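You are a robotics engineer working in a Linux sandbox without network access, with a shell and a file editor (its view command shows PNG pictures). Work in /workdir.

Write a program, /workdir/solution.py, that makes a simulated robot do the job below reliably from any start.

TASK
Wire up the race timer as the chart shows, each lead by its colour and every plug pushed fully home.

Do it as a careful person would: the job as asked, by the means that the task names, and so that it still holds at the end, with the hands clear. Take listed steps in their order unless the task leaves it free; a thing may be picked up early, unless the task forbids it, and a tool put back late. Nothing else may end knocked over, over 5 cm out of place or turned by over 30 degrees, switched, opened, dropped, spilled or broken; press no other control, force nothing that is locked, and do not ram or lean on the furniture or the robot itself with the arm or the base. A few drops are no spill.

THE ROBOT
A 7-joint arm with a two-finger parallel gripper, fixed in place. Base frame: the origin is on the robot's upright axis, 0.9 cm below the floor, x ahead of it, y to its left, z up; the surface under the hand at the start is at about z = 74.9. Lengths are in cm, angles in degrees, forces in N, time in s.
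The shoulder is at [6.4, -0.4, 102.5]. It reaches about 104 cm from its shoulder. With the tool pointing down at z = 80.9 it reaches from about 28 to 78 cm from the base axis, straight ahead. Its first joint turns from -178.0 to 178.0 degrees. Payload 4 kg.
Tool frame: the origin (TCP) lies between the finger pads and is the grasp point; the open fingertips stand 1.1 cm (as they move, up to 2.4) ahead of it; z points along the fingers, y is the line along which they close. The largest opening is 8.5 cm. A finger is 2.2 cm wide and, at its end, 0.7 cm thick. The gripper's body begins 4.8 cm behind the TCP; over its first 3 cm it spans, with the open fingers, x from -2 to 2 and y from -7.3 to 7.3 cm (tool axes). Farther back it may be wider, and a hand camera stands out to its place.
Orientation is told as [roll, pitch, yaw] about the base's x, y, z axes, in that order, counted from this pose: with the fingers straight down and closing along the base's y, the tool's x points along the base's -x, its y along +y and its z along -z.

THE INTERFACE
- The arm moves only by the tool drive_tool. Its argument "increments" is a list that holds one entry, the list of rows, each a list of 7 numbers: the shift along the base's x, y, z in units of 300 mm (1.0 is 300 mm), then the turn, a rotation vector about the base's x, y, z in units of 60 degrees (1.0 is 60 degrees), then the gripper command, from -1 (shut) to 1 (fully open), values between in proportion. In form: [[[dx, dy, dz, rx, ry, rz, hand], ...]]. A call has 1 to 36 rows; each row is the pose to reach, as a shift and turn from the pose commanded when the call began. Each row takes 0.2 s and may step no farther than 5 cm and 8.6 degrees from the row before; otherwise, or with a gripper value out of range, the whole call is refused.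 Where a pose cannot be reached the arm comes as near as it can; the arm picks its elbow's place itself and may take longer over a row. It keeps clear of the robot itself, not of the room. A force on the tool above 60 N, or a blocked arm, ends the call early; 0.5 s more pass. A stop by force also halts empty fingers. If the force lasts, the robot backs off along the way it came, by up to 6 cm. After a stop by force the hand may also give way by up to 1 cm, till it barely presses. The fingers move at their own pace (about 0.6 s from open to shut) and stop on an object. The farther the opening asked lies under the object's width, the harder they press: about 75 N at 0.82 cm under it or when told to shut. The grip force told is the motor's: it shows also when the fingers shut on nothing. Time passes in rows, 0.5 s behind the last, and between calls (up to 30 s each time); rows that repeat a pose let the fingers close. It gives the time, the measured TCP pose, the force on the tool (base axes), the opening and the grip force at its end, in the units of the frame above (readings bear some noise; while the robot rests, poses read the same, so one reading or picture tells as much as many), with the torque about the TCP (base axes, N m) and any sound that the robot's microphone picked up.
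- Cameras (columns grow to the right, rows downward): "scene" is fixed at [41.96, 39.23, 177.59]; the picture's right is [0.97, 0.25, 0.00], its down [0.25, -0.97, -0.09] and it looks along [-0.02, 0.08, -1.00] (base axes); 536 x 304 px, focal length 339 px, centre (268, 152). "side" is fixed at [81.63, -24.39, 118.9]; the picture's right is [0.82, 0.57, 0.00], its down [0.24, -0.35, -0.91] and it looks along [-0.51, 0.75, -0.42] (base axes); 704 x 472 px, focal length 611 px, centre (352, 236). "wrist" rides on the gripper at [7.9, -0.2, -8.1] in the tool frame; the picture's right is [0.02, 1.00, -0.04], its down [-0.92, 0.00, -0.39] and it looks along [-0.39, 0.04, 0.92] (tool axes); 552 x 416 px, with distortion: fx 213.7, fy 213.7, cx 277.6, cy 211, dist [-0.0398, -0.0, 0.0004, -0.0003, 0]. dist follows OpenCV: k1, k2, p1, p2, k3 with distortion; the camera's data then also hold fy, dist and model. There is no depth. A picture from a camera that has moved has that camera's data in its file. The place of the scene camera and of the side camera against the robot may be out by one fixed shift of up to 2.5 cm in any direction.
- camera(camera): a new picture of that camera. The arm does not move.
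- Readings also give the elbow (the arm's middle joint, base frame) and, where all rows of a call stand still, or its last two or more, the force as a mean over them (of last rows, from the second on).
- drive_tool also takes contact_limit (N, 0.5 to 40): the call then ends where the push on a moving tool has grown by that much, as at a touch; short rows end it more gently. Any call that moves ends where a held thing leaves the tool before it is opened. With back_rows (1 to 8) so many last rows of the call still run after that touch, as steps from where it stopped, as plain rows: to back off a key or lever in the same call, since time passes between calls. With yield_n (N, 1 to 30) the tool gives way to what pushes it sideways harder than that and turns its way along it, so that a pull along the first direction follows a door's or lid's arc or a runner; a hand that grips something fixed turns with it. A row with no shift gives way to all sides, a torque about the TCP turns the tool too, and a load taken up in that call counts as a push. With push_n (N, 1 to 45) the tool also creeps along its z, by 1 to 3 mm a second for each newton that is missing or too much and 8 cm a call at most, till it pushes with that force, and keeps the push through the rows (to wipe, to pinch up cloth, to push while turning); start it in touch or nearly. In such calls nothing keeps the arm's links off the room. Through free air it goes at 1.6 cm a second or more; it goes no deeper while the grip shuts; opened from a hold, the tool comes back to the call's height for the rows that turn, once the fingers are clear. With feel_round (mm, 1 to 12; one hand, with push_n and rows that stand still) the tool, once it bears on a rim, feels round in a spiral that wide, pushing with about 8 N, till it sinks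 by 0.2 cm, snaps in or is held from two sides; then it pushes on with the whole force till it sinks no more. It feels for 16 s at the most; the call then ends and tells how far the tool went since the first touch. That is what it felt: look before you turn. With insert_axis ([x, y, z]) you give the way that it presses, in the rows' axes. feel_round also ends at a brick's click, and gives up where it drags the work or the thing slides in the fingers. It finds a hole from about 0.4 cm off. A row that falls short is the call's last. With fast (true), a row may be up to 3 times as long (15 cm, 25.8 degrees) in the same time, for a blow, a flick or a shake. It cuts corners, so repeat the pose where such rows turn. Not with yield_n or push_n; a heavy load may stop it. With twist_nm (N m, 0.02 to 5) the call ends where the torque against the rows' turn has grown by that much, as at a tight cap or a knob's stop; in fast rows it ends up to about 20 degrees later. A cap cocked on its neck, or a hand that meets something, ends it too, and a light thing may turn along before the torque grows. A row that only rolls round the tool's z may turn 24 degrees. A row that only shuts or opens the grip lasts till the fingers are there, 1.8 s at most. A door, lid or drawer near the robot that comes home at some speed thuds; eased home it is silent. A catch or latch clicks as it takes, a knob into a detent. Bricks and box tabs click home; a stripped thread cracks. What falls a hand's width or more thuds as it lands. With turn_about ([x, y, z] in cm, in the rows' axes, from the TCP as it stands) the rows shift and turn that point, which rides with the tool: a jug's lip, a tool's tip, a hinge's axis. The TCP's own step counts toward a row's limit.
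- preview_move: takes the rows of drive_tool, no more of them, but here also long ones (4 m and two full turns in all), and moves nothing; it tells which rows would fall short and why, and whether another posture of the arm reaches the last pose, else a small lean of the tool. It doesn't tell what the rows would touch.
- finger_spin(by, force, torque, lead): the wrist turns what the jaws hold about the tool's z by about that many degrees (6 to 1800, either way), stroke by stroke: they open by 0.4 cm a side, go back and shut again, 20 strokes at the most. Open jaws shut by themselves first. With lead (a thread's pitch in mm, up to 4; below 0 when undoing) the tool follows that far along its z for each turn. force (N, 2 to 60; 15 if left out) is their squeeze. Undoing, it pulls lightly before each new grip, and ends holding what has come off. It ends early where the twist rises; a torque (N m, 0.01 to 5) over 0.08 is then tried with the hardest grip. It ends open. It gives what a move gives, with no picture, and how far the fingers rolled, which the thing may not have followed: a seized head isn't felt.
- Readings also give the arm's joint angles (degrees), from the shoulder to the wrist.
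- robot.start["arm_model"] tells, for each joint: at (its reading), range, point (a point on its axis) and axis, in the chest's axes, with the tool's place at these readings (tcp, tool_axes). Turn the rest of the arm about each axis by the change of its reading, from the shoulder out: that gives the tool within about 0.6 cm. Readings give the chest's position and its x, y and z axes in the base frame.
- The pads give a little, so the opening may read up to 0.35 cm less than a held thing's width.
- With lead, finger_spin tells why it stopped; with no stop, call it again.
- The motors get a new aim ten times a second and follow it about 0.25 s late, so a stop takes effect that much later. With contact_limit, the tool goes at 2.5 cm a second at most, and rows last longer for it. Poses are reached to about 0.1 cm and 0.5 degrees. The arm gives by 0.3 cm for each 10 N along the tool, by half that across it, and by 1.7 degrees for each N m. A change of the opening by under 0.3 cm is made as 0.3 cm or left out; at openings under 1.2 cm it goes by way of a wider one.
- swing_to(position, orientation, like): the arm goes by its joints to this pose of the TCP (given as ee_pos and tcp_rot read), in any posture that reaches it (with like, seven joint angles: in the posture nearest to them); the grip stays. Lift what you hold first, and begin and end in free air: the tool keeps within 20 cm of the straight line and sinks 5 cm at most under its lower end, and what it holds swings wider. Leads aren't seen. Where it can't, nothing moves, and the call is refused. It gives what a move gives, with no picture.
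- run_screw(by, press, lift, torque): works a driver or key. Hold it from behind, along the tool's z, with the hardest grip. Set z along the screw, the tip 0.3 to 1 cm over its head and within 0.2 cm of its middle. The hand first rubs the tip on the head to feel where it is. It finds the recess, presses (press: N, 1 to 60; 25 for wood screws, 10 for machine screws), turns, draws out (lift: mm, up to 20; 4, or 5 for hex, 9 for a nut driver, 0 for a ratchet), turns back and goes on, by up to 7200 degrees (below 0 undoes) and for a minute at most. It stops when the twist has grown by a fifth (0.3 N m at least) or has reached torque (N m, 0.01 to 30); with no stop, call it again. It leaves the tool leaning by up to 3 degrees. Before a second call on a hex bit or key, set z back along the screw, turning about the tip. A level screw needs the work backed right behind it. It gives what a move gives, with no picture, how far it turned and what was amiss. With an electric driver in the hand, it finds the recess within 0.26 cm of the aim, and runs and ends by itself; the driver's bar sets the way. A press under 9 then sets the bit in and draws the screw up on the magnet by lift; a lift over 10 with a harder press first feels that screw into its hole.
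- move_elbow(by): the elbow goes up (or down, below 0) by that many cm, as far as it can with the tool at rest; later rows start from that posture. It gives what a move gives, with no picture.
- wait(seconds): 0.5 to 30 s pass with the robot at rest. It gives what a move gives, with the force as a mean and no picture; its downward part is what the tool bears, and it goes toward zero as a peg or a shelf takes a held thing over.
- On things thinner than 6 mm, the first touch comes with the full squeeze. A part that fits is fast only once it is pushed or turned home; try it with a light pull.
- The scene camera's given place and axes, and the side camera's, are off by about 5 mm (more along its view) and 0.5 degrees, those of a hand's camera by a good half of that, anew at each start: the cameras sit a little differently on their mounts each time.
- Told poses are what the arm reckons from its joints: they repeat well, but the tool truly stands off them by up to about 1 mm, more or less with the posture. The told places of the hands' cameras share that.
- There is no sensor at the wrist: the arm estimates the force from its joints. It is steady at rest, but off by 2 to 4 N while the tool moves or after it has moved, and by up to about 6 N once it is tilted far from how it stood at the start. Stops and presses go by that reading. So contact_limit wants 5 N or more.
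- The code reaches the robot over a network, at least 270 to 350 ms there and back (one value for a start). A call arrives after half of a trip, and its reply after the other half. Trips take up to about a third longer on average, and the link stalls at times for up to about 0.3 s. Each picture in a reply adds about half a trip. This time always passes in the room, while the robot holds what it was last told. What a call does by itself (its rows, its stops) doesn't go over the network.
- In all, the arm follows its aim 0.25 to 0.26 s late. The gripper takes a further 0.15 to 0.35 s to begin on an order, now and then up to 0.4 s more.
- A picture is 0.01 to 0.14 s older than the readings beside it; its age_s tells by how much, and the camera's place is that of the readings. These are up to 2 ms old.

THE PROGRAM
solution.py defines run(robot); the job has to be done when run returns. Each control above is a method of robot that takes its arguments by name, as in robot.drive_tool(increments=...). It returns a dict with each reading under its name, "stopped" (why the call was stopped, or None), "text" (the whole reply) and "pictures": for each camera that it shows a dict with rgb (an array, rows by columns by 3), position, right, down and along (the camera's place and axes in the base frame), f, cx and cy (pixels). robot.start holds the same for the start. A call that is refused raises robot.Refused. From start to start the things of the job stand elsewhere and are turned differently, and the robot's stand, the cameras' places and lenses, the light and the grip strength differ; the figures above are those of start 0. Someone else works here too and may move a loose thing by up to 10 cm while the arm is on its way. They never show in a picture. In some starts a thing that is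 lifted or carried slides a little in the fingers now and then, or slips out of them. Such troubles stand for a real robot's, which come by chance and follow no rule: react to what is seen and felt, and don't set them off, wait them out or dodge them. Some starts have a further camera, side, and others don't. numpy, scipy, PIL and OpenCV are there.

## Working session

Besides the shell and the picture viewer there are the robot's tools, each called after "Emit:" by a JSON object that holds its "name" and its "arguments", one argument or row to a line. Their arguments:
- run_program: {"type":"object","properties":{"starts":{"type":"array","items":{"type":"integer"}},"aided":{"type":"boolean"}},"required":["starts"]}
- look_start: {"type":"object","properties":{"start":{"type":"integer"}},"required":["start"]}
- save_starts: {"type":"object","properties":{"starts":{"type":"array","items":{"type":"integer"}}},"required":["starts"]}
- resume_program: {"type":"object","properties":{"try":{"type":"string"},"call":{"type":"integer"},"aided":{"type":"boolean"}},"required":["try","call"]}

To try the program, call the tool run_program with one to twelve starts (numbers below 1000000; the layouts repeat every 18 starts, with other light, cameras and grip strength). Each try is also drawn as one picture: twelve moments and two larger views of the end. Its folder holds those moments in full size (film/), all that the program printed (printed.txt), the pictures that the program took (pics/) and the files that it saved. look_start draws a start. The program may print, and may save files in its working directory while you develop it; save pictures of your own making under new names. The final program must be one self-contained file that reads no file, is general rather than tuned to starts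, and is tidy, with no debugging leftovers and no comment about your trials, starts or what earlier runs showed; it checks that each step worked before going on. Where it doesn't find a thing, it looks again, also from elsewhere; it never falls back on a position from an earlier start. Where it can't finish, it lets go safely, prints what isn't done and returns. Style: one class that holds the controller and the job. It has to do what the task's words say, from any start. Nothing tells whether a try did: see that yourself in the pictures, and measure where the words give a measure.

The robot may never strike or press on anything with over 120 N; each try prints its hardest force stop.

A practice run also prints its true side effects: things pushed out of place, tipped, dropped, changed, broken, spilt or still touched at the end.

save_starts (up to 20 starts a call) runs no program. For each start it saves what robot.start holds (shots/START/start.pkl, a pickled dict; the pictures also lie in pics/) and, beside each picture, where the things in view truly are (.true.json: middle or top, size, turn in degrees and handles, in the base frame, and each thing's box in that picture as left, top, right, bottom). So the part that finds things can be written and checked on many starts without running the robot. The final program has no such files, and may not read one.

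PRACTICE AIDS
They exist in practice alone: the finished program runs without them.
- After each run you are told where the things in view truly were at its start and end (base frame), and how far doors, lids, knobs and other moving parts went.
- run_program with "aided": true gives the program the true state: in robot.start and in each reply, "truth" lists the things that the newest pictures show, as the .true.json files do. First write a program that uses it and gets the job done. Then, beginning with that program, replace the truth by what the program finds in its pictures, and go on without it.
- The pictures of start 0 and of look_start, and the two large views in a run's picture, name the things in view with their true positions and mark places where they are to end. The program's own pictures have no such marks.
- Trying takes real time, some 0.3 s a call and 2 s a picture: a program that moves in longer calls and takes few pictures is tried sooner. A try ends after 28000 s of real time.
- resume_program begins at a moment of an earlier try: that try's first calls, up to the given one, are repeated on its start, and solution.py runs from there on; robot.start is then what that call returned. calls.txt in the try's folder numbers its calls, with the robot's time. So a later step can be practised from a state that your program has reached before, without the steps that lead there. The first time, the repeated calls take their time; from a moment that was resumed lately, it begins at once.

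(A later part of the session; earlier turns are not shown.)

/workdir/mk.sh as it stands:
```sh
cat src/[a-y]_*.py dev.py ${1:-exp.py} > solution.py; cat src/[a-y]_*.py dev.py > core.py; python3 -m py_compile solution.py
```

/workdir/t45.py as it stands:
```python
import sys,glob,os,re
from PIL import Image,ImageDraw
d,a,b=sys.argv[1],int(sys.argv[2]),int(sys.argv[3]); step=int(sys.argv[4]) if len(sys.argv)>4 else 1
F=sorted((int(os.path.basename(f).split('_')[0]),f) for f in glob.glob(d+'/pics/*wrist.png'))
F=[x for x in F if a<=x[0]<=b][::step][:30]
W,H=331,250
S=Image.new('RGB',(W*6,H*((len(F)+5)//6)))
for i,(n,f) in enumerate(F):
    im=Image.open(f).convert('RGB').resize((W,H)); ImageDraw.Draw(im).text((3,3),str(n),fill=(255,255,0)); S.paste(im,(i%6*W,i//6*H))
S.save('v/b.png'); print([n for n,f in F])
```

View /workdir/v/b.png

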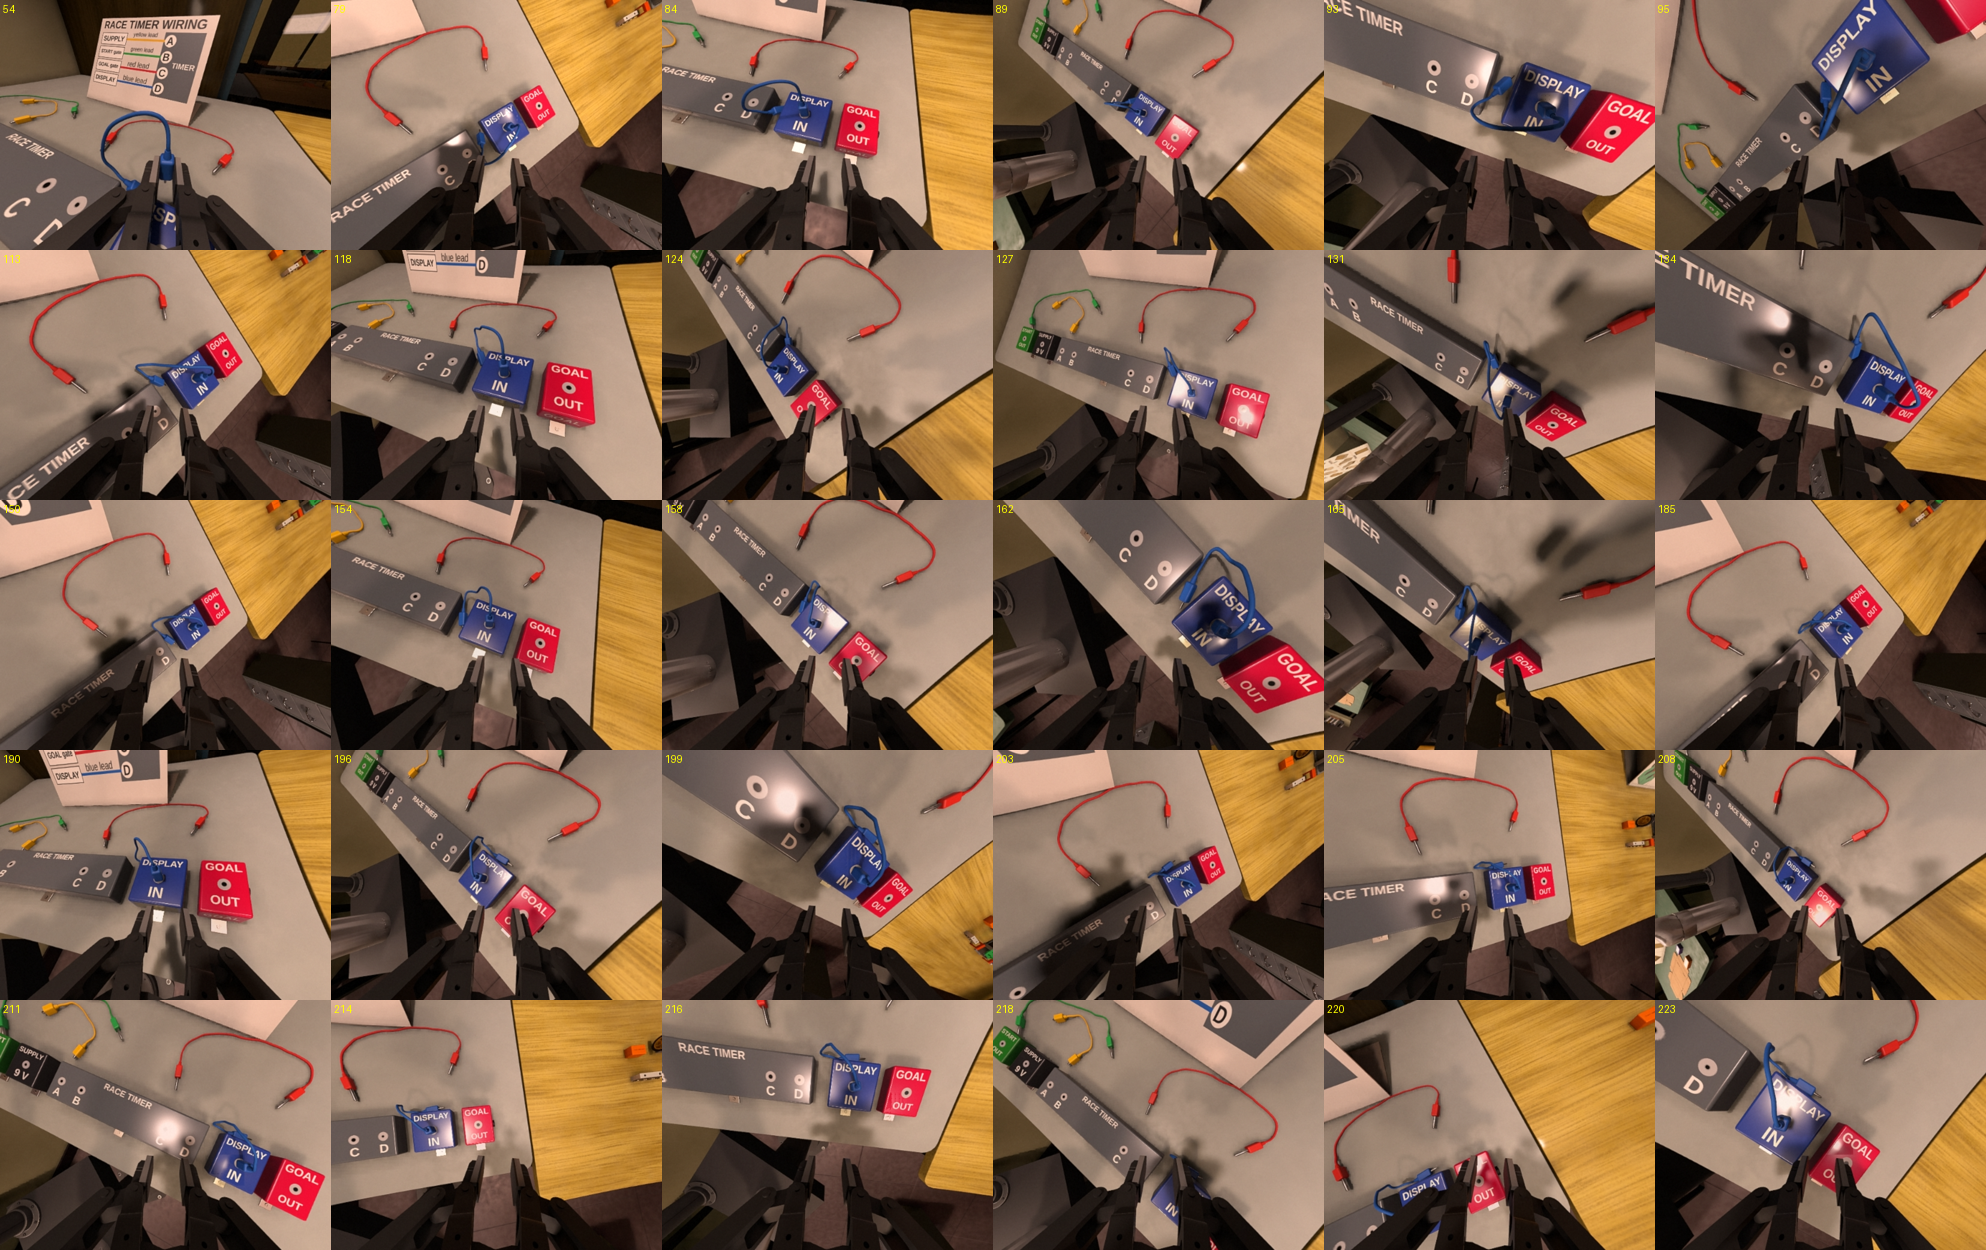

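```bash
cd /workdir && python3 - <<'E'
L=[l.split() for l in open('runs/039_start3018/calls.txt')]
s=''
for l in L:
    if not l[0].isdigit(): print(l); continue
    n=int(l[0])
    if n%100==0: s+='\n%d t=%s '%(n,l[1])
    s+={'camera':'c','swing_to':'.','drive_tool':'D'}.get(l[3],'?')
print(s)
E
cat src/e_leads.py
```

```text
D..c..c..c.c.c.c.c.c.c.c..c.c.cDDD.....cDDDDDDDDDDDDDDD.....c...c...c..c.c...DDD...DDDD.c...c....c.
100 t=253.1 .c..c..c..DDD...DDDD.c..c...c..c..c..DDD......DDDD.c....c....c..c..c.c..c..c.c.c.c.c..c....DDD...DDD
200 t=541.8 D..c.c..c..c...c....DDD...DDDD.c.c...c..c..c....c.....c...c...c.c..c..c..c.DDD....DDDD.c...c..c..c..
300 t=825.4 c.c..c...c..DDD...DDDD..c..c..c...c..cDDD.....cDDDDDDDDDDDD.....c.c..c.c.c..c..c.c...c...c.....cDDD.
400 t=1087.0 ..cDDDDDDDDDDDDD.....c.c..c.c.c.cDDD....cDDDDDDDDDDDDDDDDD.....c..c...c.c....cDDD...cDDDDDDDDDDDDDDD
500 t=1291.1 DD.....c.c...c.c..cDDD......cDDDDDDDDDDDDDDDDD.....c.c..c.c.cDDD.....cDDDDDDDDDDDDDDDDD.....c..c..c.
600 t=1508.5 ..c.c.c...c.c.c...c.c.c...c.c..c....c......c.....c..c..c..c.c.c.....c....c..c...c..c..c..DDD...DDDD.
700 t=1790.6 .c.c..c.c..c..c..c...c...c..c..c..DDD...DDDD..c....c....c.c..c..c..DDD...DDDD...c..c...c..c..c...DDD
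800 t=2101.6 ...DDDD..c....c.c..c...c..DDD...DDDD..c....c....c..c.c..c..c....c....cDDD...c..c...c....c.c.....DDDD
900 t=2400.2 ...DDDD..c...c...c.c..c..c..DDD....DDDD..c...c...c.c..c...cDDD.c.c.c..c.c.c..c...c.c..c.c.c..c.c..c.
1000 t=2687.2 .c.c.c...c....c...c.c.......c..........c....c.c..c..c..c..cDDDD...DDDD..c.c..c.c.c....cDDDDD..c...c.
1100 t=2973.1 .....c..c..c..cDDD...DDDD..c..c.c.c.c..c..c...DDD..DDDD...c...c....c..c..c..DDD....DDDD.c....c....c.
1200 t=3293.6 .c..c...DDD....DDDD..c..c...c..c.c..cDDD...DDDD..c..c...c..c...c....cDDDDD.....c....c....c..c..c...D
1300 t=3603.0 DDD....DDDD..c.c..c..c..c..cDDDDDD..c..c.c..c.c.c...c.c.c.c.c.......c........c.c..c..c.c....c....c.c
1400 t=3874.1 .c..c..c.c...c.c..c..c..c..cDDDD...DDDD..c..c..c..c.c..cDDDDDD..c.c.c..c...c....cDDDDD..c..c...c..c.
1500 t=4196.9 ..c...DDD..DDDD.c.c..c..c..c...cDDDDD..c..c.c..c...DDD...DDDD..c....c....c.c..c..c...DDD....DDDD..c.
1600 t=4511.5 ..c...c..c.c...cDDDDDD...c..c...c..c..c...cDDDD...DDDD..c....c....c.c..c.c...cDDDD...DDDD...c.c.c..c
1700 t=4798.9 .c.c...c.c.c.c.c.c...c.c..c..c...c...c..c..c...c..c..c.c...c
    # ------------------------------------------------------------------ seeing the leads

    def tints(self, view):
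        """For each lead colour, how strongly every pixel shows it with the bench taken as grey; and the brightness."""
        spots = np.array(list(product(np.arange(6.0, 18), np.arange(-36.0, 37, 2), [-HOUSING_HEIGHT])))
        pixels = self.project(view, self.row.origin + spots @ self.row.axes.T)[0]
        pixels = pixels[self.in_picture(view, pixels)]
        samples = self.sample(view.rgb, pixels[None])[0].astype(float) if len(pixels) else np.zeros((0, 3))
        samples = samples[(samples.min(-1) > 60) & (samples.max(-1) < 250)]
        if len(samples) > 100:
            self.grey = np.median(samples / samples.mean(-1, keepdims=True), 0)
        rgb = cv2.GaussianBlur(view.rgb.astype(np.float32), (0, 0), 0.6) / self.grey.astype(np.float32)
        a, b = rgb[..., 0] - (rgb[..., 1] + rgb[..., 2]) / 2, (rgb[..., 1] - rgb[..., 2]) * 0.866
        hue, chroma = np.degrees(np.arctan2(b, a)), np.hypot(a, b)
        return {colour: chroma * ((hue - low) % 360 < high - low) for colour, (low, high) in HUES.items()}, rgb.max(-1)

    def layer(self, view, colour):
        """What a picture of the hand camera tells of one lead, pixel by pixel."""
        if view.layers is None:
            view.layers = self.make_layers(view)
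        return view.layers[colour]

    def make_layers(self, view):
        rays = self.pixel_rays @ view.axes.T
        housings = self.housing_hits(view.position, rays, 0.3)
        eye, ways = (view.position - self.chart.origin) @ self.chart.axes, rays @ self.chart.axes
        on_chart = eye + ways * (eye[2] / np.maximum(-ways[..., 2:], 1e-6))
        lines = (np.abs(on_chart[..., 0]) < 11) & (np.abs(on_chart[..., 1] - 17) < 11)
        eye, ways = (view.position - self.row.origin) @ self.row.axes, rays @ self.row.axes
        landing = (eye + ways * ((view.position[2] - self.bench) / np.maximum(-ways[..., 2:], 1e-6)))[..., :2]
        room = ((landing < BENCH_FROM) | (landing > BENCH_TO)).any(-1) & np.isinf(np.min(housings, 0))
        on_top = eye + ways * (eye[2] / np.maximum(-ways[..., 2:], 1e-6))
        to_sockets = np.hypot(on_top[..., :1], on_top[..., 1:2] - self.socket_places(self.row.size))
        rings = to_sockets.min(-1) < RING_RADIUS - 0.2
        eye, ways = (view.position - view.tool[0]) @ view.tool[1], rays @ view.tool[1]
        to_fingers = (eye[0] - FINGER_HALF_WIDTH) / np.maximum(-ways[..., 0], 1e-6)
        aside, ahead = np.abs(eye[1] + ways[..., 1] * to_fingers), eye[2] + ways[..., 2] * to_fingers
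        fingers = (ahead < FINGER_TIP + 0.3) & (aside < view.opening / 2 + 1.7 + 2.5 * np.maximum(-ahead, 0))
        clear = np.min(housings + [np.where(fingers, to_fingers, 999.0)], 0).astype(np.float32)

        tints, brightness = self.tints(view)
        faint = {colour: tint > (0.27 if colour in WARM else 0.13) * brightness + 4 for colour, tint in tints.items()}
        painted = {paint: np.isfinite(hit) & ~rings for hit, (_, _, paint) in zip(housings, self.row.boxes)}
        doubt = {colour: lines | painted.get(colour, False) | (room & (colour in WARM)) for colour in HUES}
        layers = {}
        for colour, tint in tints.items():
            strongest = ndimage.maximum_filter(tint, 5)
            cover = np.minimum((tint - 2) / (0.42 * brightness + 2), tint / (0.85 * strongest + 1))
            vivid = ndimage.binary_opening(tint > (0.42 if colour in WARM else 0.26) * brightness + 3, np.ones((2, 2)))
            cover = np.clip(2 * cover - 0.5, 0, 1) * ndimage.binary_dilation(vivid, iterations=2)
            others = np.any([faint[name] & ~doubt[name] for name in HUES if name != colour], 0)
            known = ~(ndimage.binary_dilation(faint[colour] & doubt[colour]) | (others & (cover < 0.5)))
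            layers[colour] = Record(cover=cover, known=known, clear=clear, faint=faint[colour] & known)
        return layers

    def votes(self, points, views, colour, radius):
        """In how many pictures a ball of this radius about each point has the colour, and in how many it has not."""
        hits, misses = np.zeros(len(points), int), np.zeros(len(points), int)
        for view in views:
            layer = self.layer(view, colour)
            chosen = np.flatnonzero(misses < 2)
            pixels, depth = self.project(view, points[chosen])
            inside = self.in_picture(view, pixels, 2) & (depth < 48)
            chosen, scale = chosen[inside], depth[inside] / view.focal[0]
            at = tuple(np.rint(pixels[inside].T[::-1]).astype(int))
            in_sight = layer.clear[at] > np.linalg.norm(points[chosen] - view.position, axis=-1)
            if radius > CORD_RADIUS:
                thickness = ndimage.distance_transform_edt((layer.cover > 0.5) & layer.known)[at] * scale
                sure = (thickness > radius) & (thickness < 3 * radius)
                maybe = ndimage.distance_transform_edt(layer.faint | ~layer.known)[at] * scale > radius / 2
            else:
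                sure = ndimage.distance_transform_edt(~layer.faint)[at] * scale < 0.1
                maybe = sure | ~layer.known[at]
            hits[chosen] += sure & in_sight
            misses[chosen] += ~maybe & in_sight
        return hits, misses

    def free_space(self, middle, reach, grain):
        """A grid of the points over the bench, within reach of a point, where a lead could be."""
        steps = np.arange(-reach, reach + grain, grain)
        heights = np.arange(0.3, 19.0, grain) + self.bench - middle[2]
        points = middle + np.stack(np.meshgrid(steps, steps, heights), -1).reshape(-1, 3)
        points = points[np.linalg.norm(points - middle, axis=-1) < reach]
        return points[(self.chart_gap(points) > -1.0) & ((points - self.row.origin) @ self.row.away > BENCH_FROM[0])]

    def trace_leads(self, views, middle, reach):
        """Brings the points of all cords near a place up to date."""
        grid = self.free_space(middle, reach, 0.45)
        for colour, old in self.lead_points.items():
            hits, misses = self.votes(grid, views, colour, 0.0)
            new = grid[(hits >= np.where(grid[:, 2] < self.bench + 1.0, 2, 3)) & (misses == 0)]
            points = np.vstack([new, old[self.votes(old, views, colour, 0.0)[1] == 0]])
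            self.lead_points[colour] = points[np.unique(np.rint(points / 0.45), axis=0, return_index=True)[1]]

    def cutout(self, view, colour, middle, grain):
        """The lead's cover round a point, as if the camera looked straight at it, on a grid in cm."""
        layer = self.layer(view, colour)
        distance = np.linalg.norm(middle - view.position)
        sight = (middle - view.position) / distance
        right = self.unit(np.cross(view.axes[:, 1], sight))
        axes = np.array([right, np.cross(sight, right), sight]).T
        steps = np.arange(-3.4, 3.41, grain)
        grid = np.stack(np.meshgrid(steps, steps), -1)
        pixels = self.project(view, middle + grid @ axes.T[:2])[0]
        cover = self.sample(layer.cover, pixels)
        usable = (self.in_picture(view, pixels) & (self.sample(layer.known.astype(np.float32), pixels) > 0.9)
                  & ((self.sample(layer.clear, pixels) > distance) | (cover > 0.9))
                  & (np.linalg.norm(grid, axis=-1) < 3.45))
        return Record(eye=view.position, axes=axes, distance=distance, grid=grid[usable], cover=cover[usable],
                      blur=max(1.5 * grain, 1.5 * distance / view.focal[0]), weight=grain * min(1.0, 16 / distance))

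    def outline(self, cutout, colour, position, axes):
        """How far each point of a cutout lies outside a plug with this pose; many poses may be given at once."""
        half = BODY_HALF * self.row.size
        pin_length, pin_radius = np.array(PINS[colour]) * self.row.size
        marks = [-half[2] - 0.1, -half[2] - SLEEVE_LENGTH, -half[2] - SLEEVE_LENGTH - 0.5,
                 half[2] + 0.1, half[2] + pin_length - pin_radius]
        points = np.vstack([np.array(list(product((-1, 1), repeat=3))) * (half - BODY_ROUNDING), np.outer(marks, UP)])
        local = (position[..., None, :] + points @ np.swapaxes(axes, -1, -2) - cutout.eye) @ cutout.axes
        scale = cutout.distance / local[..., 2:]
        flat = local[..., :2] * scale

        def rod(first, last, first_radius, last_radius):
            start, span = flat[..., first, None, :], (flat[..., last, :] - flat[..., first, :])[..., None, :]
            share = np.clip(((cutout.grid - start) * span).sum(-1) / ((span * span).sum(-1) + 1e-9), 0, 1)
            radius = first_radius * scale[..., first, :] * (1 - share) + last_radius * scale[..., last, :] * share
            return np.linalg.norm(cutout.grid - start - share[..., None] * span, axis=-1) - radius

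        ends = np.array([(a, a + step) for step in (1, 2, 4) for a in range(8) if not a & step])
        normals = self.unit(flat[..., ends[:, 0], ::-1] - flat[..., ends[:, 1], ::-1]) * [1, -1]
        normals = np.swapaxes(np.concatenate([normals, -normals], -2), -1, -2)
        body = (cutout.grid @ normals - (flat[..., :8, :] @ normals).max(-2, keepdims=True)).max(-1) - BODY_ROUNDING
        outside = np.minimum(body, np.minimum(rod(8, 9, *SLEEVE_RADII), rod(9, 10, CORD_RADIUS, CORD_RADIUS)))
        facing = (axes[..., 2] * (cutout.eye - position)).sum(-1, keepdims=True) > half[2]
        return np.maximum(outside, np.where(facing, -rod(11, 12, pin_radius, pin_radius), -9.0))

    def mismatch(self, cutouts, colour, position, axes, reach=np.inf):
        """The cover that a plug would give less what is seen; colour farther than reach from it doesn't count."""
        parts = []
        for cutout in cutouts:
            outside = self.outline(cutout, colour, position, axes)
            expected = np.clip(0.5 - outside / cutout.blur, 0, 1)
            parts.append((expected - cutout.cover) * np.clip(1 - outside / reach, 0, 1) * cutout.weight)
        return np.concatenate(parts, -1)

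    def flaw(self, cutouts, colour, position, axes):
        """How badly a plug's pose fits: the colour that is lacking on it or found beside it, as a share of its area."""
        wrong, area = 0.1, 1e-6
        for cutout in cutouts:
            outside = self.outline(cutout, colour, position, axes)
            expected = np.clip(0.5 - outside / cutout.blur, 0, 1)
            wrong += np.abs(expected - cutout.cover)[outside < 0.5].sum() * cutout.weight ** 2
            area += expected.sum() * cutout.weight ** 2
        return wrong / area

    def fit_plug(self, views, colour, position, axes, grain=0.1, flat=False):
        """Refines a plug's pose on several pictures; one that lies flat can only shift and turn on the bench."""
        cutouts = [self.cutout(view, colour, position, grain) for view in views]
        freedom = np.array([1, 1, 0, 0, 0, 1]) if flat else np.ones(6)

        def pose(x):
            return position + (x * freedom)[:3], Rotation.from_rotvec((x * freedom)[3:]).as_matrix() @ axes

        fit = least_squares(lambda x: np.r_[self.mismatch(cutouts, colour, *pose(x)), x * 0.03], np.zeros(6),
                            max_nfev=15, ftol=1e-3)
        position, axes = pose(fit.x)
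        return Record(colour=colour, position=position, axes=axes, flat=flat, cord=0.0,
                      flaw=self.flaw(cutouts, colour, position, axes))

    def plug_at(self, views, colour, position):
        """The plug that fits best near a point, whichever way it is turned."""
        index = np.arange(150)
        ways = self.turn(2, index * 137.508) @ self.turn(1, np.degrees(np.arccos(1 - (2 * index + 1) / len(index))))
        turns = np.concatenate([ways, ways @ self.turn(2, 45.0)])
        cutouts = [self.cutout(view, colour, position, 0.3) for view in views]
        costs = (self.mismatch(cutouts, colour, position[None], turns) ** 2).sum(-1)
        plugs = []
        for _ in range(3):
            axes = turns[costs.argmin()]
            costs[turns[:, :, 2] @ axes[:, 2] > 0.7] = np.inf
            plugs.append(self.fit_plug(views, colour, position, axes, 0.2))
        best = min(plugs, key=lambda plug: plug.flaw)
        changes = (np.eye(3), self.turn(2, 30.0), self.turn(2, -30.0), self.turn(0, 180.0))
        best = min((self.fit_plug(views, colour, best.position, best.axes @ change) for change in changes),
                   key=lambda plug: plug.flaw)
        rise = best.position[2] - self.bench - BODY_HALF[0] * self.row.size
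        if rise < 0.45 and abs(best.axes[2, 2]) < 0.35:
            axes = self.turn(2, self.azimuth(best.axes[:, 2])) @ self.turn(1, 90.0)
            lying = self.fit_plug(views, colour, best.position - UP * rise, axes, flat=True)
            if lying.flaw < best.flaw + (0.07 if abs(best.axes[2, 2]) < 0.05 else 0.04):
                return lying
        return best

    def find_plugs(self, views, colour, middle, reach):
        """The loose plugs of one colour that the pictures show within reach of a point."""
        grid = self.free_space(middle, reach, 0.45)
        hits, misses = self.votes(grid, views, colour, 0.5)
        likely = (hits >= 2) & (misses <= (hits >= 4))
        points, weights = grid[likely], (hits - 2 * misses)[likely] ** 2.0
        weights *= self.housing_gap(points) > 0.3
        plugs, taken = [], [self.seat_of(name) for name in self.seated]
        for seat in taken:
            weights *= np.linalg.norm(points - seat, axis=-1) > 2.0
        near = cKDTree(points).query_ball_point(points, 0.8)
        for _ in range(5):
            if not weights.any():
                break
            cluster = max(near, key=lambda members: weights[members].sum())
            centre = np.average(points[cluster], 0, weights[cluster])
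            weights *= np.linalg.norm(points - centre, axis=-1) > 2.0
            plug = self.plug_at(views, colour, centre)
            if plug.flaw < 0.33 and all(np.linalg.norm(plug.position - other) > 1.3 for other in taken):
                plugs.append(plug)
                taken.append(plug.position)
        return sorted(plugs, key=lambda plug: plug.flaw)

    def vacant(self, name, views):
        """Whether the pictures show that no plug of its colour stands in a socket."""
        column = self.sockets[name] + np.outer((0.7, 1.6, 2.5), UP)
        return (self.votes(column, views, self.seated[name], 0.0)[1] >= 2).any()

    def rise_of(self, name, views):
        """How far the pictures show a plug's body standing above its socket."""
        colour, seat = self.seated[name], self.seat_of(name)
        rise, turned = np.array(list(product(np.arange(-0.3, 1.3, 0.05), range(0, 90, 10)))).T
        cutouts = [self.cutout(view, colour, seat, 0.1) for view in views]
        misfits = self.mismatch(cutouts, colour, seat + np.outer(rise, UP), self.turn(2, turned) @ TOOL_DOWN, reach=0.7)
        return SEAT_GAP + rise[(misfits ** 2).sum(-1).argmin()]

    def dragging(self, views):
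        """Whether a lead hangs on the hand: it then covers the same pixels beside the fingers in every picture."""
        sight = views[0].axes.T @ views[0].tool[1] @ self.unit(-self.lens_position)
        near = self.pixel_rays @ sight > 0.9
        return any(np.all([self.layer(view, colour).faint[near] for view in views], 0).sum() > 250 for colour in HUES)

    def fit_held(self, view, grip):
        """Measures how the plug sits between the jaws, as hold and slant; its distance from the lens doesn't show."""
        position, axes = view.tool
        layer = self.layer(view, grip.colour)
        layer.clear = np.full_like(layer.clear, 999.0)
        layer.cover = np.maximum(layer.cover, ndimage.binary_erosion(layer.faint))
        layer.known = layer.known & ((view.rgb.max(-1) > 45) | (layer.cover > 0.7))
        expected, sight = np.r_[grip.hold, grip.slant], self.unit(grip.hold - self.lens_position)

        def pose(x):
            return position + x[..., :3] @ axes.T, axes @ self.turn(1, -x[..., 3])

        def misfit(x, cutouts):
            return np.concatenate([self.mismatch(cutouts, grip.colour, *pose(x), reach=0.7),
                                   (x - expected) * [0.15, 0.5, 0.15, 0.01],
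                                   3 * (x[..., :3] - grip.hold) @ sight[:, None]], -1)

        coarse, fine = ([self.cutout(view, grip.colour, pose(expected)[0], grain)] for grain in (0.15, 0.06))
        guesses = np.array([expected + np.r_[np.cross(sight, [0, 1, 0]) * shift, turned]
                            for shift in np.arange(-1.5, 1.6, 0.15) for turned in range(-30, 31, 5)])
        guess = guesses[(misfit(guesses, coarse) ** 2).sum(-1).argmin()]
        fit = min((least_squares(misfit, x, x_scale=[1, 1, 1, 30], max_nfev=20, ftol=1e-4, args=[fine])
                   for x in (expected, guess)), key=lambda fit: fit.cost)
        return fit.x[:3], fit.x[3], self.flaw(fine, grip.colour, *pose(fit.x))
```

```bash
cd /workdir && python3 t45.py runs/039_start3018 226 1760 8; cat src/c_cam.py
```

```text
[242, 282, 315, 352, 414, 436, 483, 539, 610, 660, 681, 715, 744, 779, 821, 874, 918, 950, 993, 1034, 1056, 1075, 1117, 1150, 1186, 1231, 1275, 1324, 1364, 1403]
    # ------------------------------------------------------------------ cameras

    def read_hand_camera(self):
        """Notes where the hand camera sits on the tool and which way each of its pixels looks."""
        self.mount_error = np.zeros(6)
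        view = self.make_view(self.robot.start["pictures"]["wrist"])
        position, axes = self.measured_pose()
        self.lens_position = axes.T @ (view.position - position)
        height, width = view.rgb.shape[:2]
        pixels = np.stack(np.meshgrid(np.arange(width), np.arange(height)), -1).astype(float)
        matrix = np.array([[view.focal[0], 0, view.centre[0]], [0, view.focal[1], view.centre[1]], [0, 0, 1]])
        flat = cv2.undistortPointsIter(pixels.reshape(-1, 1, 2), matrix, view.distortion, None, None, (3, 20, 1e-6))
        self.pixel_rays = self.unit(np.dstack([flat.reshape(height, width, 2), np.ones((height, width))]))

    def make_view(self, picture):
        axes = Rotation.from_matrix(np.column_stack([picture["right"], picture["down"], picture["along"]])).as_matrix()
        view = Record(rgb=np.asarray(picture["rgb"]), told=(np.array(picture["position"], float), axes),
                      focal=np.array([picture["f"], picture.get("fy", picture["f"])], float),
                      centre=np.array([picture["cx"], picture["cy"]]) - 0.5,
                      distortion=np.array(picture.get("dist", np.zeros(5)), float),
                      tool=self.measured_pose(), opening=float(self.reading["grip_width"]), layers=None)
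        self.place_view(view, self.mount_error)
        return view

    @staticmethod
    def place_view(view, error):
        position, axes = view.told
        view.position = position + axes @ error[:3]
        view.axes = axes @ Rotation.from_rotvec(error[3:], degrees=True).as_matrix()

    def photo(self):
        return self.make_view(self.listen(self.robot.camera(camera="wrist"))["pictures"]["wrist"])

    @staticmethod
    def project(view, points):
        """Pixels and depths of points; those behind the camera or far beside it come out off the picture."""
        local = (points - view.position) @ view.axes
        depth = np.maximum(local[..., 2], 1e-3)
        x, y = local[..., 0] / depth, local[..., 1] / depth
        square = np.minimum(x * x + y * y, 4.0)
        k1, k2, p1, p2, k3 = view.distortion
        gain = 1 + square * (k1 + square * (k2 + square * k3))
        pixels = np.stack([x * gain + 2 * p1 * x * y + p2 * (square + 2 * x * x),
                           y * gain + p1 * (square + 2 * y * y) + 2 * p2 * x * y], -1) * view.focal + view.centre
        return np.where((square < 4.0)[..., None], pixels, -99.0), depth

    @staticmethod
    def in_picture(view, pixels, border=0):
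        size = np.array(view.rgb.shape[1::-1])
        return ((pixels >= border) & (pixels <= size - 1 - border)).all(-1)

    @staticmethod
    def sample(image, pixels):
        """The image's values at a two-dimensional array of pixels."""
        return cv2.remap(image, pixels.astype(np.float32), None, cv2.INTER_LINEAR, borderMode=cv2.BORDER_REPLICATE)

    def look_at(self, target, distance, earlier=(), spread=1.0, wish=None, colour=None, slants=(0, 42)):
        """A list with a picture of a point from a free spot: from a new side, or with the tool near the wished axes."""
        count = 800
        uniform = self.random.uniform
        headings = self.azimuth(target - self.shoulder) + uniform(-80, 80, count)
        tilts = uniform(slants[0] / 2 - 15, slants[1] + 13, count)
        axes = self.leaning(headings, tilts) @ self.turn(0, uniform(-25, 25, count))
        sight = (self.turn(1, -8 + spread * uniform(-16, 16, count))
                 @ self.turn(0, spread * uniform(-30, 30, count)))[..., 2]
        ranges = distance * uniform(1.0, 1.5, count)
        position = target - self.apply(axes, self.lens_position + sight * ranges[:, None])
        joints = self.inverse_near(position, axes, np.array([0, 0, 0, 0, 0, 60, 0.0]))
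        usable = self.joint_room(joints) > 4
        joints, axes, ranges, sight = joints[usable], axes[usable], ranges[usable], self.apply(axes, sight)[usable]
        if not usable.any():
            return []
        solid, soft = self.posture_gaps(joints, self.opening, self.keep_out())
        slant = np.degrees(np.arccos(-sight[:, 2]))
        score = (-0.15 * np.abs(joints - self.joints()).max(-1) - 25 * (ranges / distance - 1)
                 - np.maximum(slant - slants[1], 0) - 3 * np.maximum(slants[0] - slant, 0)
                 - 15 * np.maximum(3 - soft, 0))
        if wish is not None:
            score -= np.degrees(Rotation.from_matrix(axes @ wish.T).magnitude())
        elif earlier:
            before = self.unit(target - np.array([view.position for view in earlier]))
            score += np.minimum(np.degrees(np.arccos(np.clip(sight @ before.T, -1, 1))).min(-1), 42)
        if colour:
            score -= 60 * self.hidden_share(target, target - sight * ranges[:, None], colour)
        for best, tolerance in zip((k for k in np.argsort(-score) if solid[k] > 2.0), (0.8, 0.8, 1.5, 3, 6, 20)):
            if self.travel(joints[best], tolerance):
                return [self.photo()]
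        return []

    def housing_hits(self, origins, rays, grown=0.0):
        """For each housing, how far along the rays it is met; infinite where it is missed."""
        start = (origins - self.row.origin) @ self.row.axes
        way = rays @ self.row.axes
        inverse = 1.0 / np.where(np.abs(way) < 1e-9, 1e-9, way)
        hits = []
        for middle, half, _ in self.row.boxes:
            centre, slack = (middle - start) * inverse, (half + grown) * np.abs(inverse)
            enter, leave = (centre - slack).max(-1), (centre + slack).min(-1)
            hits.append(np.where((enter < leave) & (leave > 0), enter, np.inf))
        return hits

    def hidden_share(self, target, eyes, colour):
        """How much of a plug at the target is behind a housing, or in front of one of its colour, from each eye."""
        points = target + np.array(list(product((-1.5, 0, 1.5), (-1.5, 0, 1.5), (0.0,))))
        offsets = points - eyes[:, None]
        hits = self.housing_hits(eyes[:, None], self.unit(offsets))
        hidden = np.min(hits, 0) < np.linalg.norm(offsets, axis=-1)
        for hit, (_, _, paint) in zip(hits, self.row.boxes):
            if paint == colour:
                hidden |= np.isfinite(hit)
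        return hidden.mean(-1)
```

View /workdir/v/b.png

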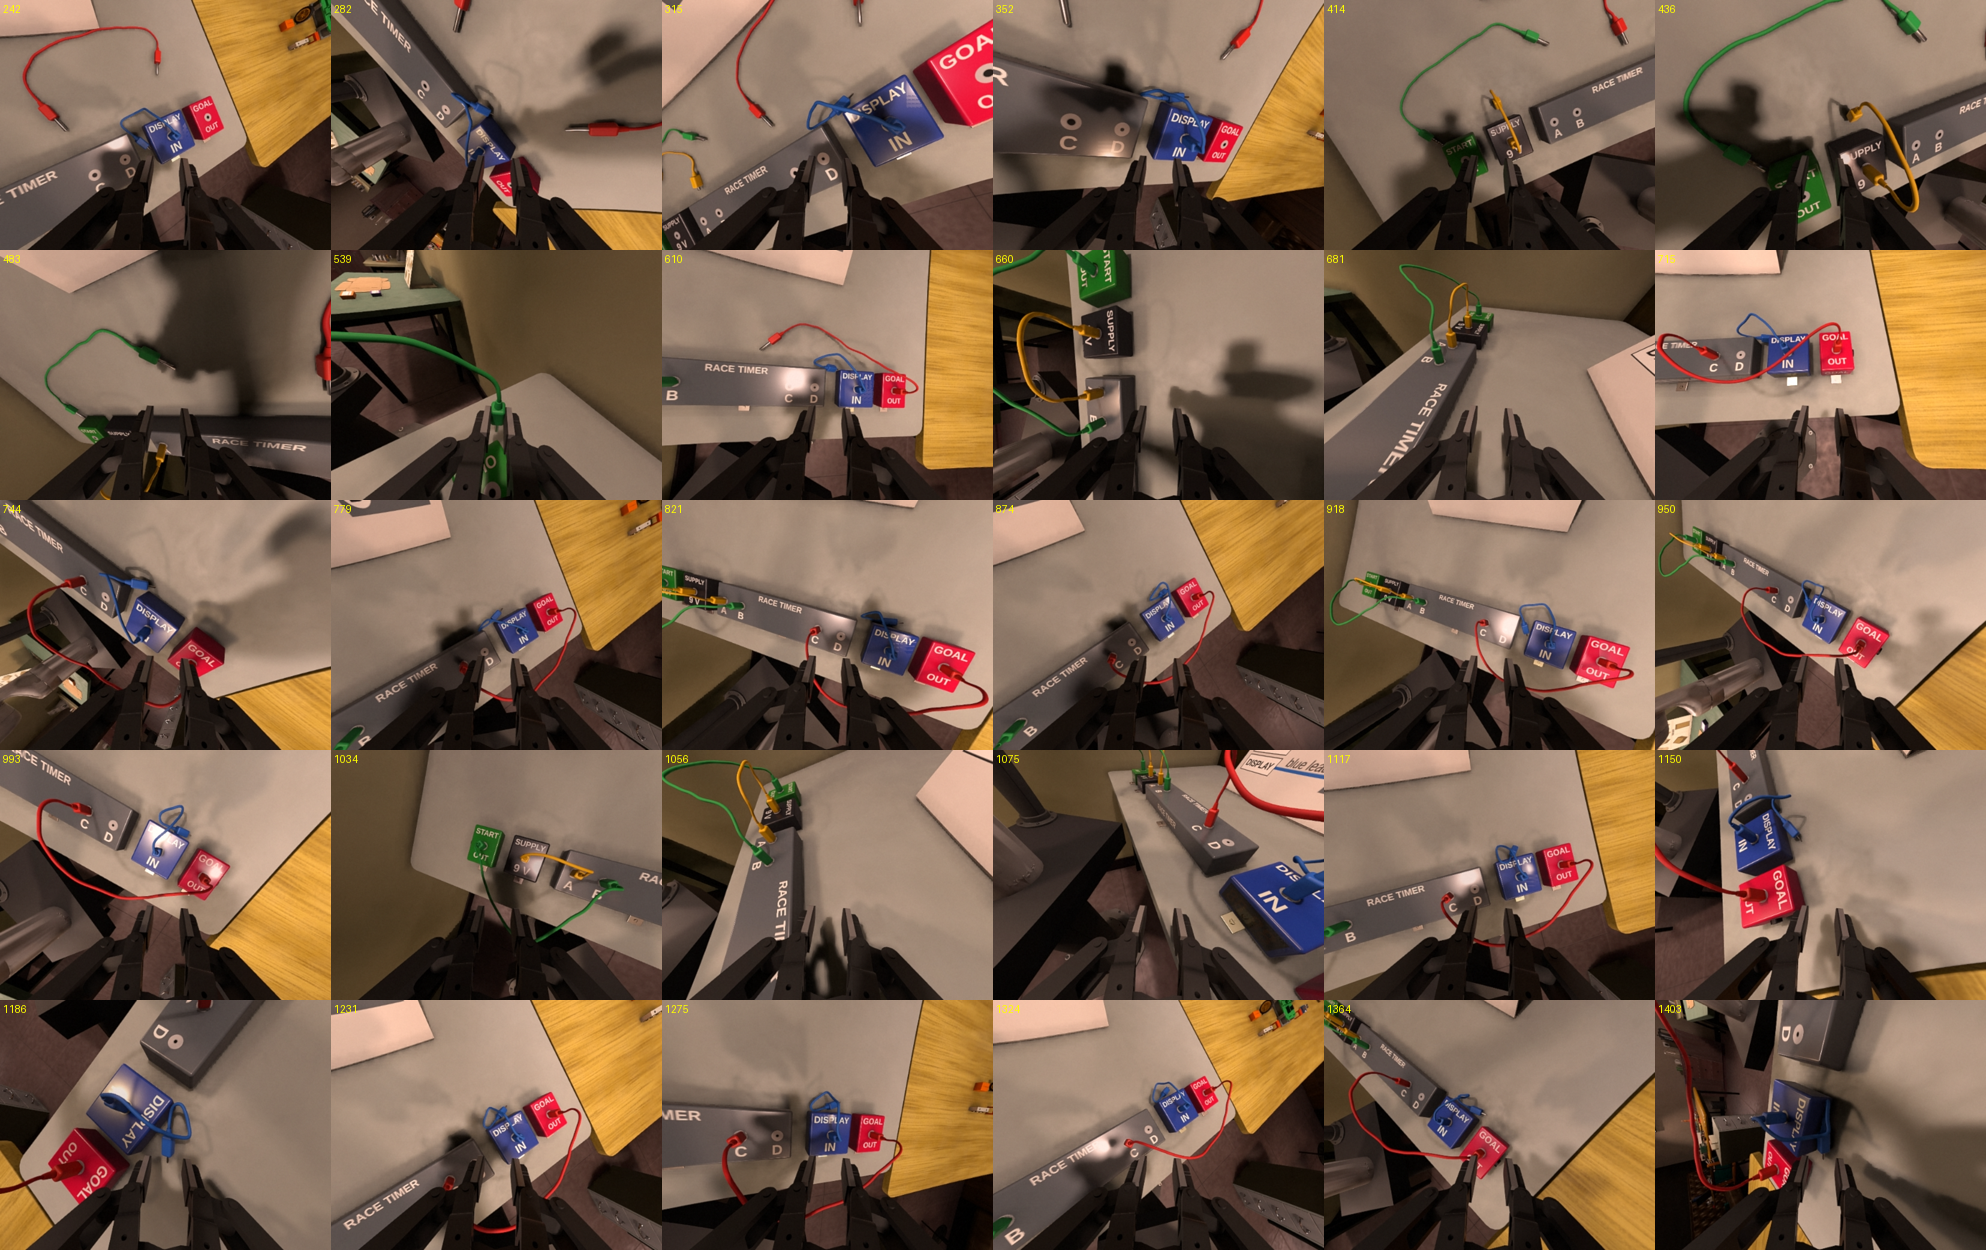

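```bash
cd /workdir && ls -d runs/0[23]*/dev.txt | cut -d_ -f1 | uniq -c; cat > t46.py <<'E'
import re,glob,sys
for d in sorted(glob.glob(sys.argv[1])):
    try: T=open(d+'/dev.txt').read()
    except: continue
    out=[];col=None;last=None
    for l in T.split('\n'):
        if l.startswith('LOCATE'):
            c=l.split()[1]
            if c!=col: out.append('|'+c[0]+':')
            col=c
        if l.startswith('CHOSEN'): out.append(l.split()[1][:2])
        if l.startswith('TAKE False'): out.append('x')
        if l.startswith('STILL False'): out.append('m')
    s=' '.join(out)
    if re.search('la|pu|No',s): print(d[5:],s)
E
python3 t46.py 'runs/02[4-9]*'; python3 t46.py 'runs/03*'; cat > t47.py <<'E'
import glob,re,sys
for d in sorted(glob.glob(sys.argv[1])):
    s=''.join({'camera':'c','swing_to':'.','drive_tool':'D'}.get(l.split()[3],'?') for l in open(d+'/calls.txt') if l[0].isdigit())
    ev=''
    for m in re.finditer(r'(c?)(D{3,4})\.+(c?)(D+)|(c?)D{3,}',s):
        if m.group(2): ev+='S' if m.group(3) else ('l' if m.group(1) else 'p')
        else: ev+='x'
    print(d[5:],ev)
E
python3 t47.py 'runs/03[1289]*' | awk '$2!="SSSSSSSS"'
```

```text
      8 runs/022
     12 runs/030
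      1 runs/033
      4 runs/036
      6 runs/037
030_start1013 |y: SU pu A |b: DI D |r: GO C |g: B ST
030_start4 |b: DI D |y: la SU A |r: GO C |g: la B ST
030_start6 |b: DI D m D m la D |y: SU A |g: ST B |r: GO C
030_start86 |y: SU pu A |b: DI D |r: GO C |g: ST B
030_start88 |b: D DI |y: la SU A |r: GO pu C |g: B ST
030_start91 |y: SU A |b: DI D |g: B la ST |r: GO C
030_start92 |y: A pu SU |b: DI D |g: B ST |r: GO C
030_start94 |y: la A pu pu pu pu SU |b: DI pu D |r: GO C |g: la B ST
033_start2023 |b: DI pu D
037_start1013 |b: DI D |y: SU pu A |g: B ST |r: GO C
037_start2023 |b: DI D |y: SU A |r: C la GO |g: ST B
037_start91 |y: SU A |b: DI D |r: GO C |g: B la la ST
037_start94 |b: D DI |y: la SU A |g: la B ST |r: GO C
031_start2011 SlSxxSSSSSS
031_start2012 SSSpSSSSS
031_start2013 SSxSxSxSSSS
031_start2014 SSlSxSSSSS
031_start2015 SSxSSxSSSS
031_start2016 SSSppSSSSS
031_start2017 SppSSSSSSS
031_start2018 SSSSxSSSS
031_start2019 SSSSxSSSS
031_start2020 SSlSxSlSlSSS
031_start2021 SSxxSSSxSSSx
032_start130577 SSSpSSlSSpS
032_start2022 SxSSSSSSS
032_start2023 SxSxSxSxSxSxSxlpSxxxxxxxxxxxxxxxxxxxxxxxxx
032_start2025 SSxSppSSSlSS
032_start2027 SSxSSxSSSS
032_start264902 SSxSSSSSS
032_start577313 SSSSllSSSS
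032_start951128 SSxSSSSSS
038_start3006 SSxlSpSxSSSS
038_start3007 SSxSSSSSS
038_start3009 SSxSSxSSSS
038_start3010 lSSxSSSSlSS
038_start3012 SxpppppppppSSSSSSS
038_start3013 SpSxSxSSlpSSS
038_start3014 SSxSSSSSS
038_start3015 SSxSSlSSSS
038_start3016 SSSpSSSSS
038_start3017 SSxSSSSSSx
039_start152233 SpSSSxSSSlpS
039_start3018 SpppppppSSSSSSpppppxppxlxlppplxpxlxxpxppxll
039_start3019 SSxSSSSSS
039_start3020 SxpSxSSSSSS
039_start3021 SSxSSSSSS
039_start3022 SpSSSSSSS
039_start3023 SSlSSxSSSS
039_start41007 SSSxSxSSSS
039_start734902 lSpppppSxSSSSSS
039_start880016 SSSxSxSSSlSx
```

```bash
cd /workdir && ./mk.sh && cp old/final3.py solution.py && grep -n "LOCATE\|INSPECT\|PLAN\|CHOSEN\|CORDPULL\|flaw\|AFTER" runs/030_start94/dev.txt | cut -c1-210 | head -60; ls runs/*/log.pkl | wc -l; nproc; python3 -c "import mujoco" 
```

```text
32:LOCATE yellow views 8..10 t 73.8 
33:     yellow [15.74 16.01 -3.33] az163 tilt90 flat=1 flaw 0.17 err [-0.11  0.05  0.02] truetilt 90 
34:     yellow [18.2  24.28 -3.33] az-160 tilt90 flat=1 flaw 0.17 err [-0.06 -0.02  0.02] truetilt 90
38:INSPECT yellow [18.18 24.29 -3.33] az-160 tilt90 flat=1 flaw 0.13 err [-0.07 -0.02  0.02] truetilt 90
39:PLAN SUPPLY None
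42:INSPECT yellow [15.73 16.03 -3.33] az162 tilt90 flat=1 flaw 0.13 err [-0.13  0.07  0.02] truetilt 90
43:PLAN A socket A cost 8.2/21.6 slant 78 hold [-0.14  0.    2.53] open 2.8 toolz [-0.14  0.26 -0.96] -> at [ 0.   15.37  3.87] head -15 legs 7
44:CHOSEN laying socket None cost 0.4/25.3 slant -95 hold [0.04 0.   1.95] open 2.8 toolz [ 0.08 -0.03 -1.  ] -> at [ 9.51 16.79 -0.23] head 157 legs 3
68:LOCATE yellow views 14..16 t 146.2 
69:     yellow [ 9.7  16.82 -3.33] az152 tilt90 flat=1 flaw 0.14 err [-0.11  0.01  0.02] truetilt 90 
70:     yellow [17.01 25.31 -3.33] az167 tilt90 flat=1 flaw 0.15 err [-0.05  0.    0.02] truetilt 90
75:INSPECT yellow [16.97 25.28 -3.33] az168 tilt90 flat=1 flaw 0.13 err [-0.06 -0.05  0.02] truetilt 90
76:PLAN SUPPLY socket SUPPLY cost 14.6/22.9 slant 83 hold [-0.2  0.   2.7] open 2.1 toolz [-0.03  0.42 -0.91] -> at [-0.   25.5   3.87] head 55 legs 6
80:INSPECT yellow [ 9.71 16.82 -3.33] az152 tilt90 flat=1 flaw 0.12 err [-0.1   0.02  0.02] truetilt 90
81:PLAN A socket A cost 1.8/16.8 slant 83 hold [-0.29  0.    2.02] open 2.8 toolz [-0.11  0.06 -0.99] -> at [ 0.   15.37  3.87] head -15 legs 7
82:CHOSEN A 
100:HELD photo 20 [-0.29  0.    2.02] 83.0 -> [-0.26  0.01  2.05] 81 flaw 0.14 true [-0.25  0.06  2.13] tilt 1
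119:AFTER A true body bottom - ring [ 0.03 -0.07 -0.05] 0
133:LOCATE yellow views 22..24 t 247.9 
134:     yellow [ 5.09 21.08 -2.36] az-103 tilt52 flat=0 flaw 0.16 err [-0.11 -0.02  0.06] truetilt 49
140:INSPECT yellow [ 5.13 21.08 -2.29] az-102 tilt49 flat=0 flaw 0.22 err [-0.08  0.01  0.12] truetilt 49
141:PLAN SUPPLY None
142:CORDPULL socket None cost 1.3/9.9 slant 65 hold [0.  0.  1.5] open 2.8 toolz [-0.37  0.84 -0.39] -> at [10.06 19.88  3.57] head 154 legs 4
143:CHOSEN pull socket None cost 1.3/31.9 slant 65 hold [0.  0.  1.5] open 2.8 toolz [-0.37  0.84 -0.39] -> at [10.06 19.88  3.57] head 154 legs 4
169:LOCATE yellow views 27..29 t 324.9 
170:     yellow [ 5.56 17.12 -2.85] az-84 tilt83 flat=0 flaw 0.15 err [-0.04 -0.01  0.09] truetilt 83
177:INSPECT yellow [ 5.56 17.1  -2.86] az-84 tilt83 flat=0 flaw 0.13 err [-0.03 -0.02  0.08] truetilt 83
178:PLAN SUPPLY None
179:CORDPULL socket None cost 4.9/12.4 slant -50 hold [-0.38 -0.    1.18] open 2.8 toolz [-0.29  0.13 -0.95] -> at [ 9.57 17.19  3.57] head -38 legs 3
180:CHOSEN pull socket None cost 4.9/43.4 slant -50 hold [-0.38 -0.    1.18] open 2.8 toolz [-0.29  0.13 -0.95] -> at [ 9.57 17.19  3.57] head -38 legs 3
204:LOCATE yellow views 32..34 t 396.8 
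205:     yellow [ 5.74 14.22 -3.02] az-76 tilt89 flat=0 flaw 0.12 err [0.   0.04 0.02] truetilt 90
210:INSPECT yellow [ 5.74 14.25 -3.02] az-77 tilt89 flat=0 flaw 0.13 err [-0.02  0.06  0.03] truetilt 90
211:PLAN SUPPLY None
212:CORDPULL socket None cost 5.9/12.5 slant 65 hold [ 0.  -0.   1.5] open 2.8 toolz [-0.34  0.43 -0.84] -> at [ 8.89 12.95  3.57] head 115 legs 3
213:CHOSEN pull socket None cost 5.9/52.5 slant 65 hold [ 0.  -0.   1.5] open 2.8 toolz [-0.34  0.43 -0.84] -> at [ 8.89 12.95  3.57] head 115 legs 3
238:LOCATE yellow views 37..39 t 466.2 
239:     yellow [ 5.94 16.58 -2.94] az-77 tilt83 flat=0 flaw 0.12 err [ 0.    0.05 -0.  ] truetilt 84
246:INSPECT yellow [ 5.94 16.58 -2.9 ] az-77 tilt83 flat=0 flaw 0.11 err [0.   0.05 0.04] truetilt 84
247:PLAN SUPPLY None
248:CORDPULL socket None cost 4.3/10.6 slant 65 hold [0.45 0.   1.29] open 2.8 toolz [-0.37  0.26 -0.89] -> at [10.95 16.67  3.57] head 137 legs 3
249:CHOSEN pull socket None cost 4.3/59.6 slant 65 hold [0.45 0.   1.29] open 2.8 toolz [-0.37  0.26 -0.89] -> at [10.95 16.67  3.57] head 137 legs 3
274:LOCATE yellow views 42..44 t 543.8 
275:     yellow [ 8.3  18.33 -2.75] az-60 tilt74 flat=0 flaw 0.15 err [-0.06  0.03  0.08] truetilt 73
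282:INSPECT yellow [ 8.32 18.35 -2.81] az-59 tilt74 flat=0 flaw 0.15 err [-0.06  0.06  0.02] truetilt 73
283:PLAN SUPPLY socket SUPPLY cost 2.8/13.5 slant 65 hold [-0.29  0.    1.82] open 2.8 toolz [-0.04 -0.2  -0.98] -> at [ 0.   25.5   3.87] head 0 legs 3
284:CHOSEN SUPPLY 
299:HELD photo 48 [-0.29  0.    1.82] 65.0 -> [-0.27 -0.04  1.83] 66 flaw 0.15 true [-0.31 -0.04  1.96] tilt 1
323:AFTER SUPPLY true body bottom - ring [ 0.07 -0.01 -0.05] 0
336:LOCATE blue views 50..52 t 654.9 
337:     blue [ 11.03 -16.54  -3.33] az-164 tilt90 flat=1 flaw 0.17 err [-0.02 -0.02  0.02] truetilt 90 
338:     blue [ 13.   -24.02  -3.33] az-167 tilt90 flat=1 flaw 0.19 err [-0.05  0.04  0.02] truetilt 90
341:INSPECT blue [ 13.   -24.01  -3.33] az-167 tilt90 flat=1 flaw 0.15 err [-0.05  0.04  0.02] truetilt 90
342:PLAN DISPLAY socket DISPLAY cost 7.1/22.2 slant 72 hold [-0.13 -0.    2.23] open 2.8 toolz [-0.3  -0.07 -0.95] -> at [  3.44 -30.41   4.33] head -55 legs 6
343:CHOSEN DISPLAY 
360:HELD photo 55 [-0.13 -0.    2.23] 72.0 -> [-0.14 -0.01  2.22] 72 flaw 0.14 true [-0.07  0.05  2.27] tilt 1
379:AFTER DISPLAY true body bottom - ring [ 0.02 -0.01 -0.02] 0
399:LOCATE blue views 57..61 t 756.0 
400:     blue [  5.63 -24.39  -1.7 ] az-106 tilt43 flat=0 flaw 0.29 err [-0.02 -0.03  0.14] truetilt 40
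406:INSPECT blue [  5.61 -24.4   -1.79] az-105 tilt42 flat=0 flaw 0.21 err [-0.03 -0.04  0.05] truetilt 40
107
2
```

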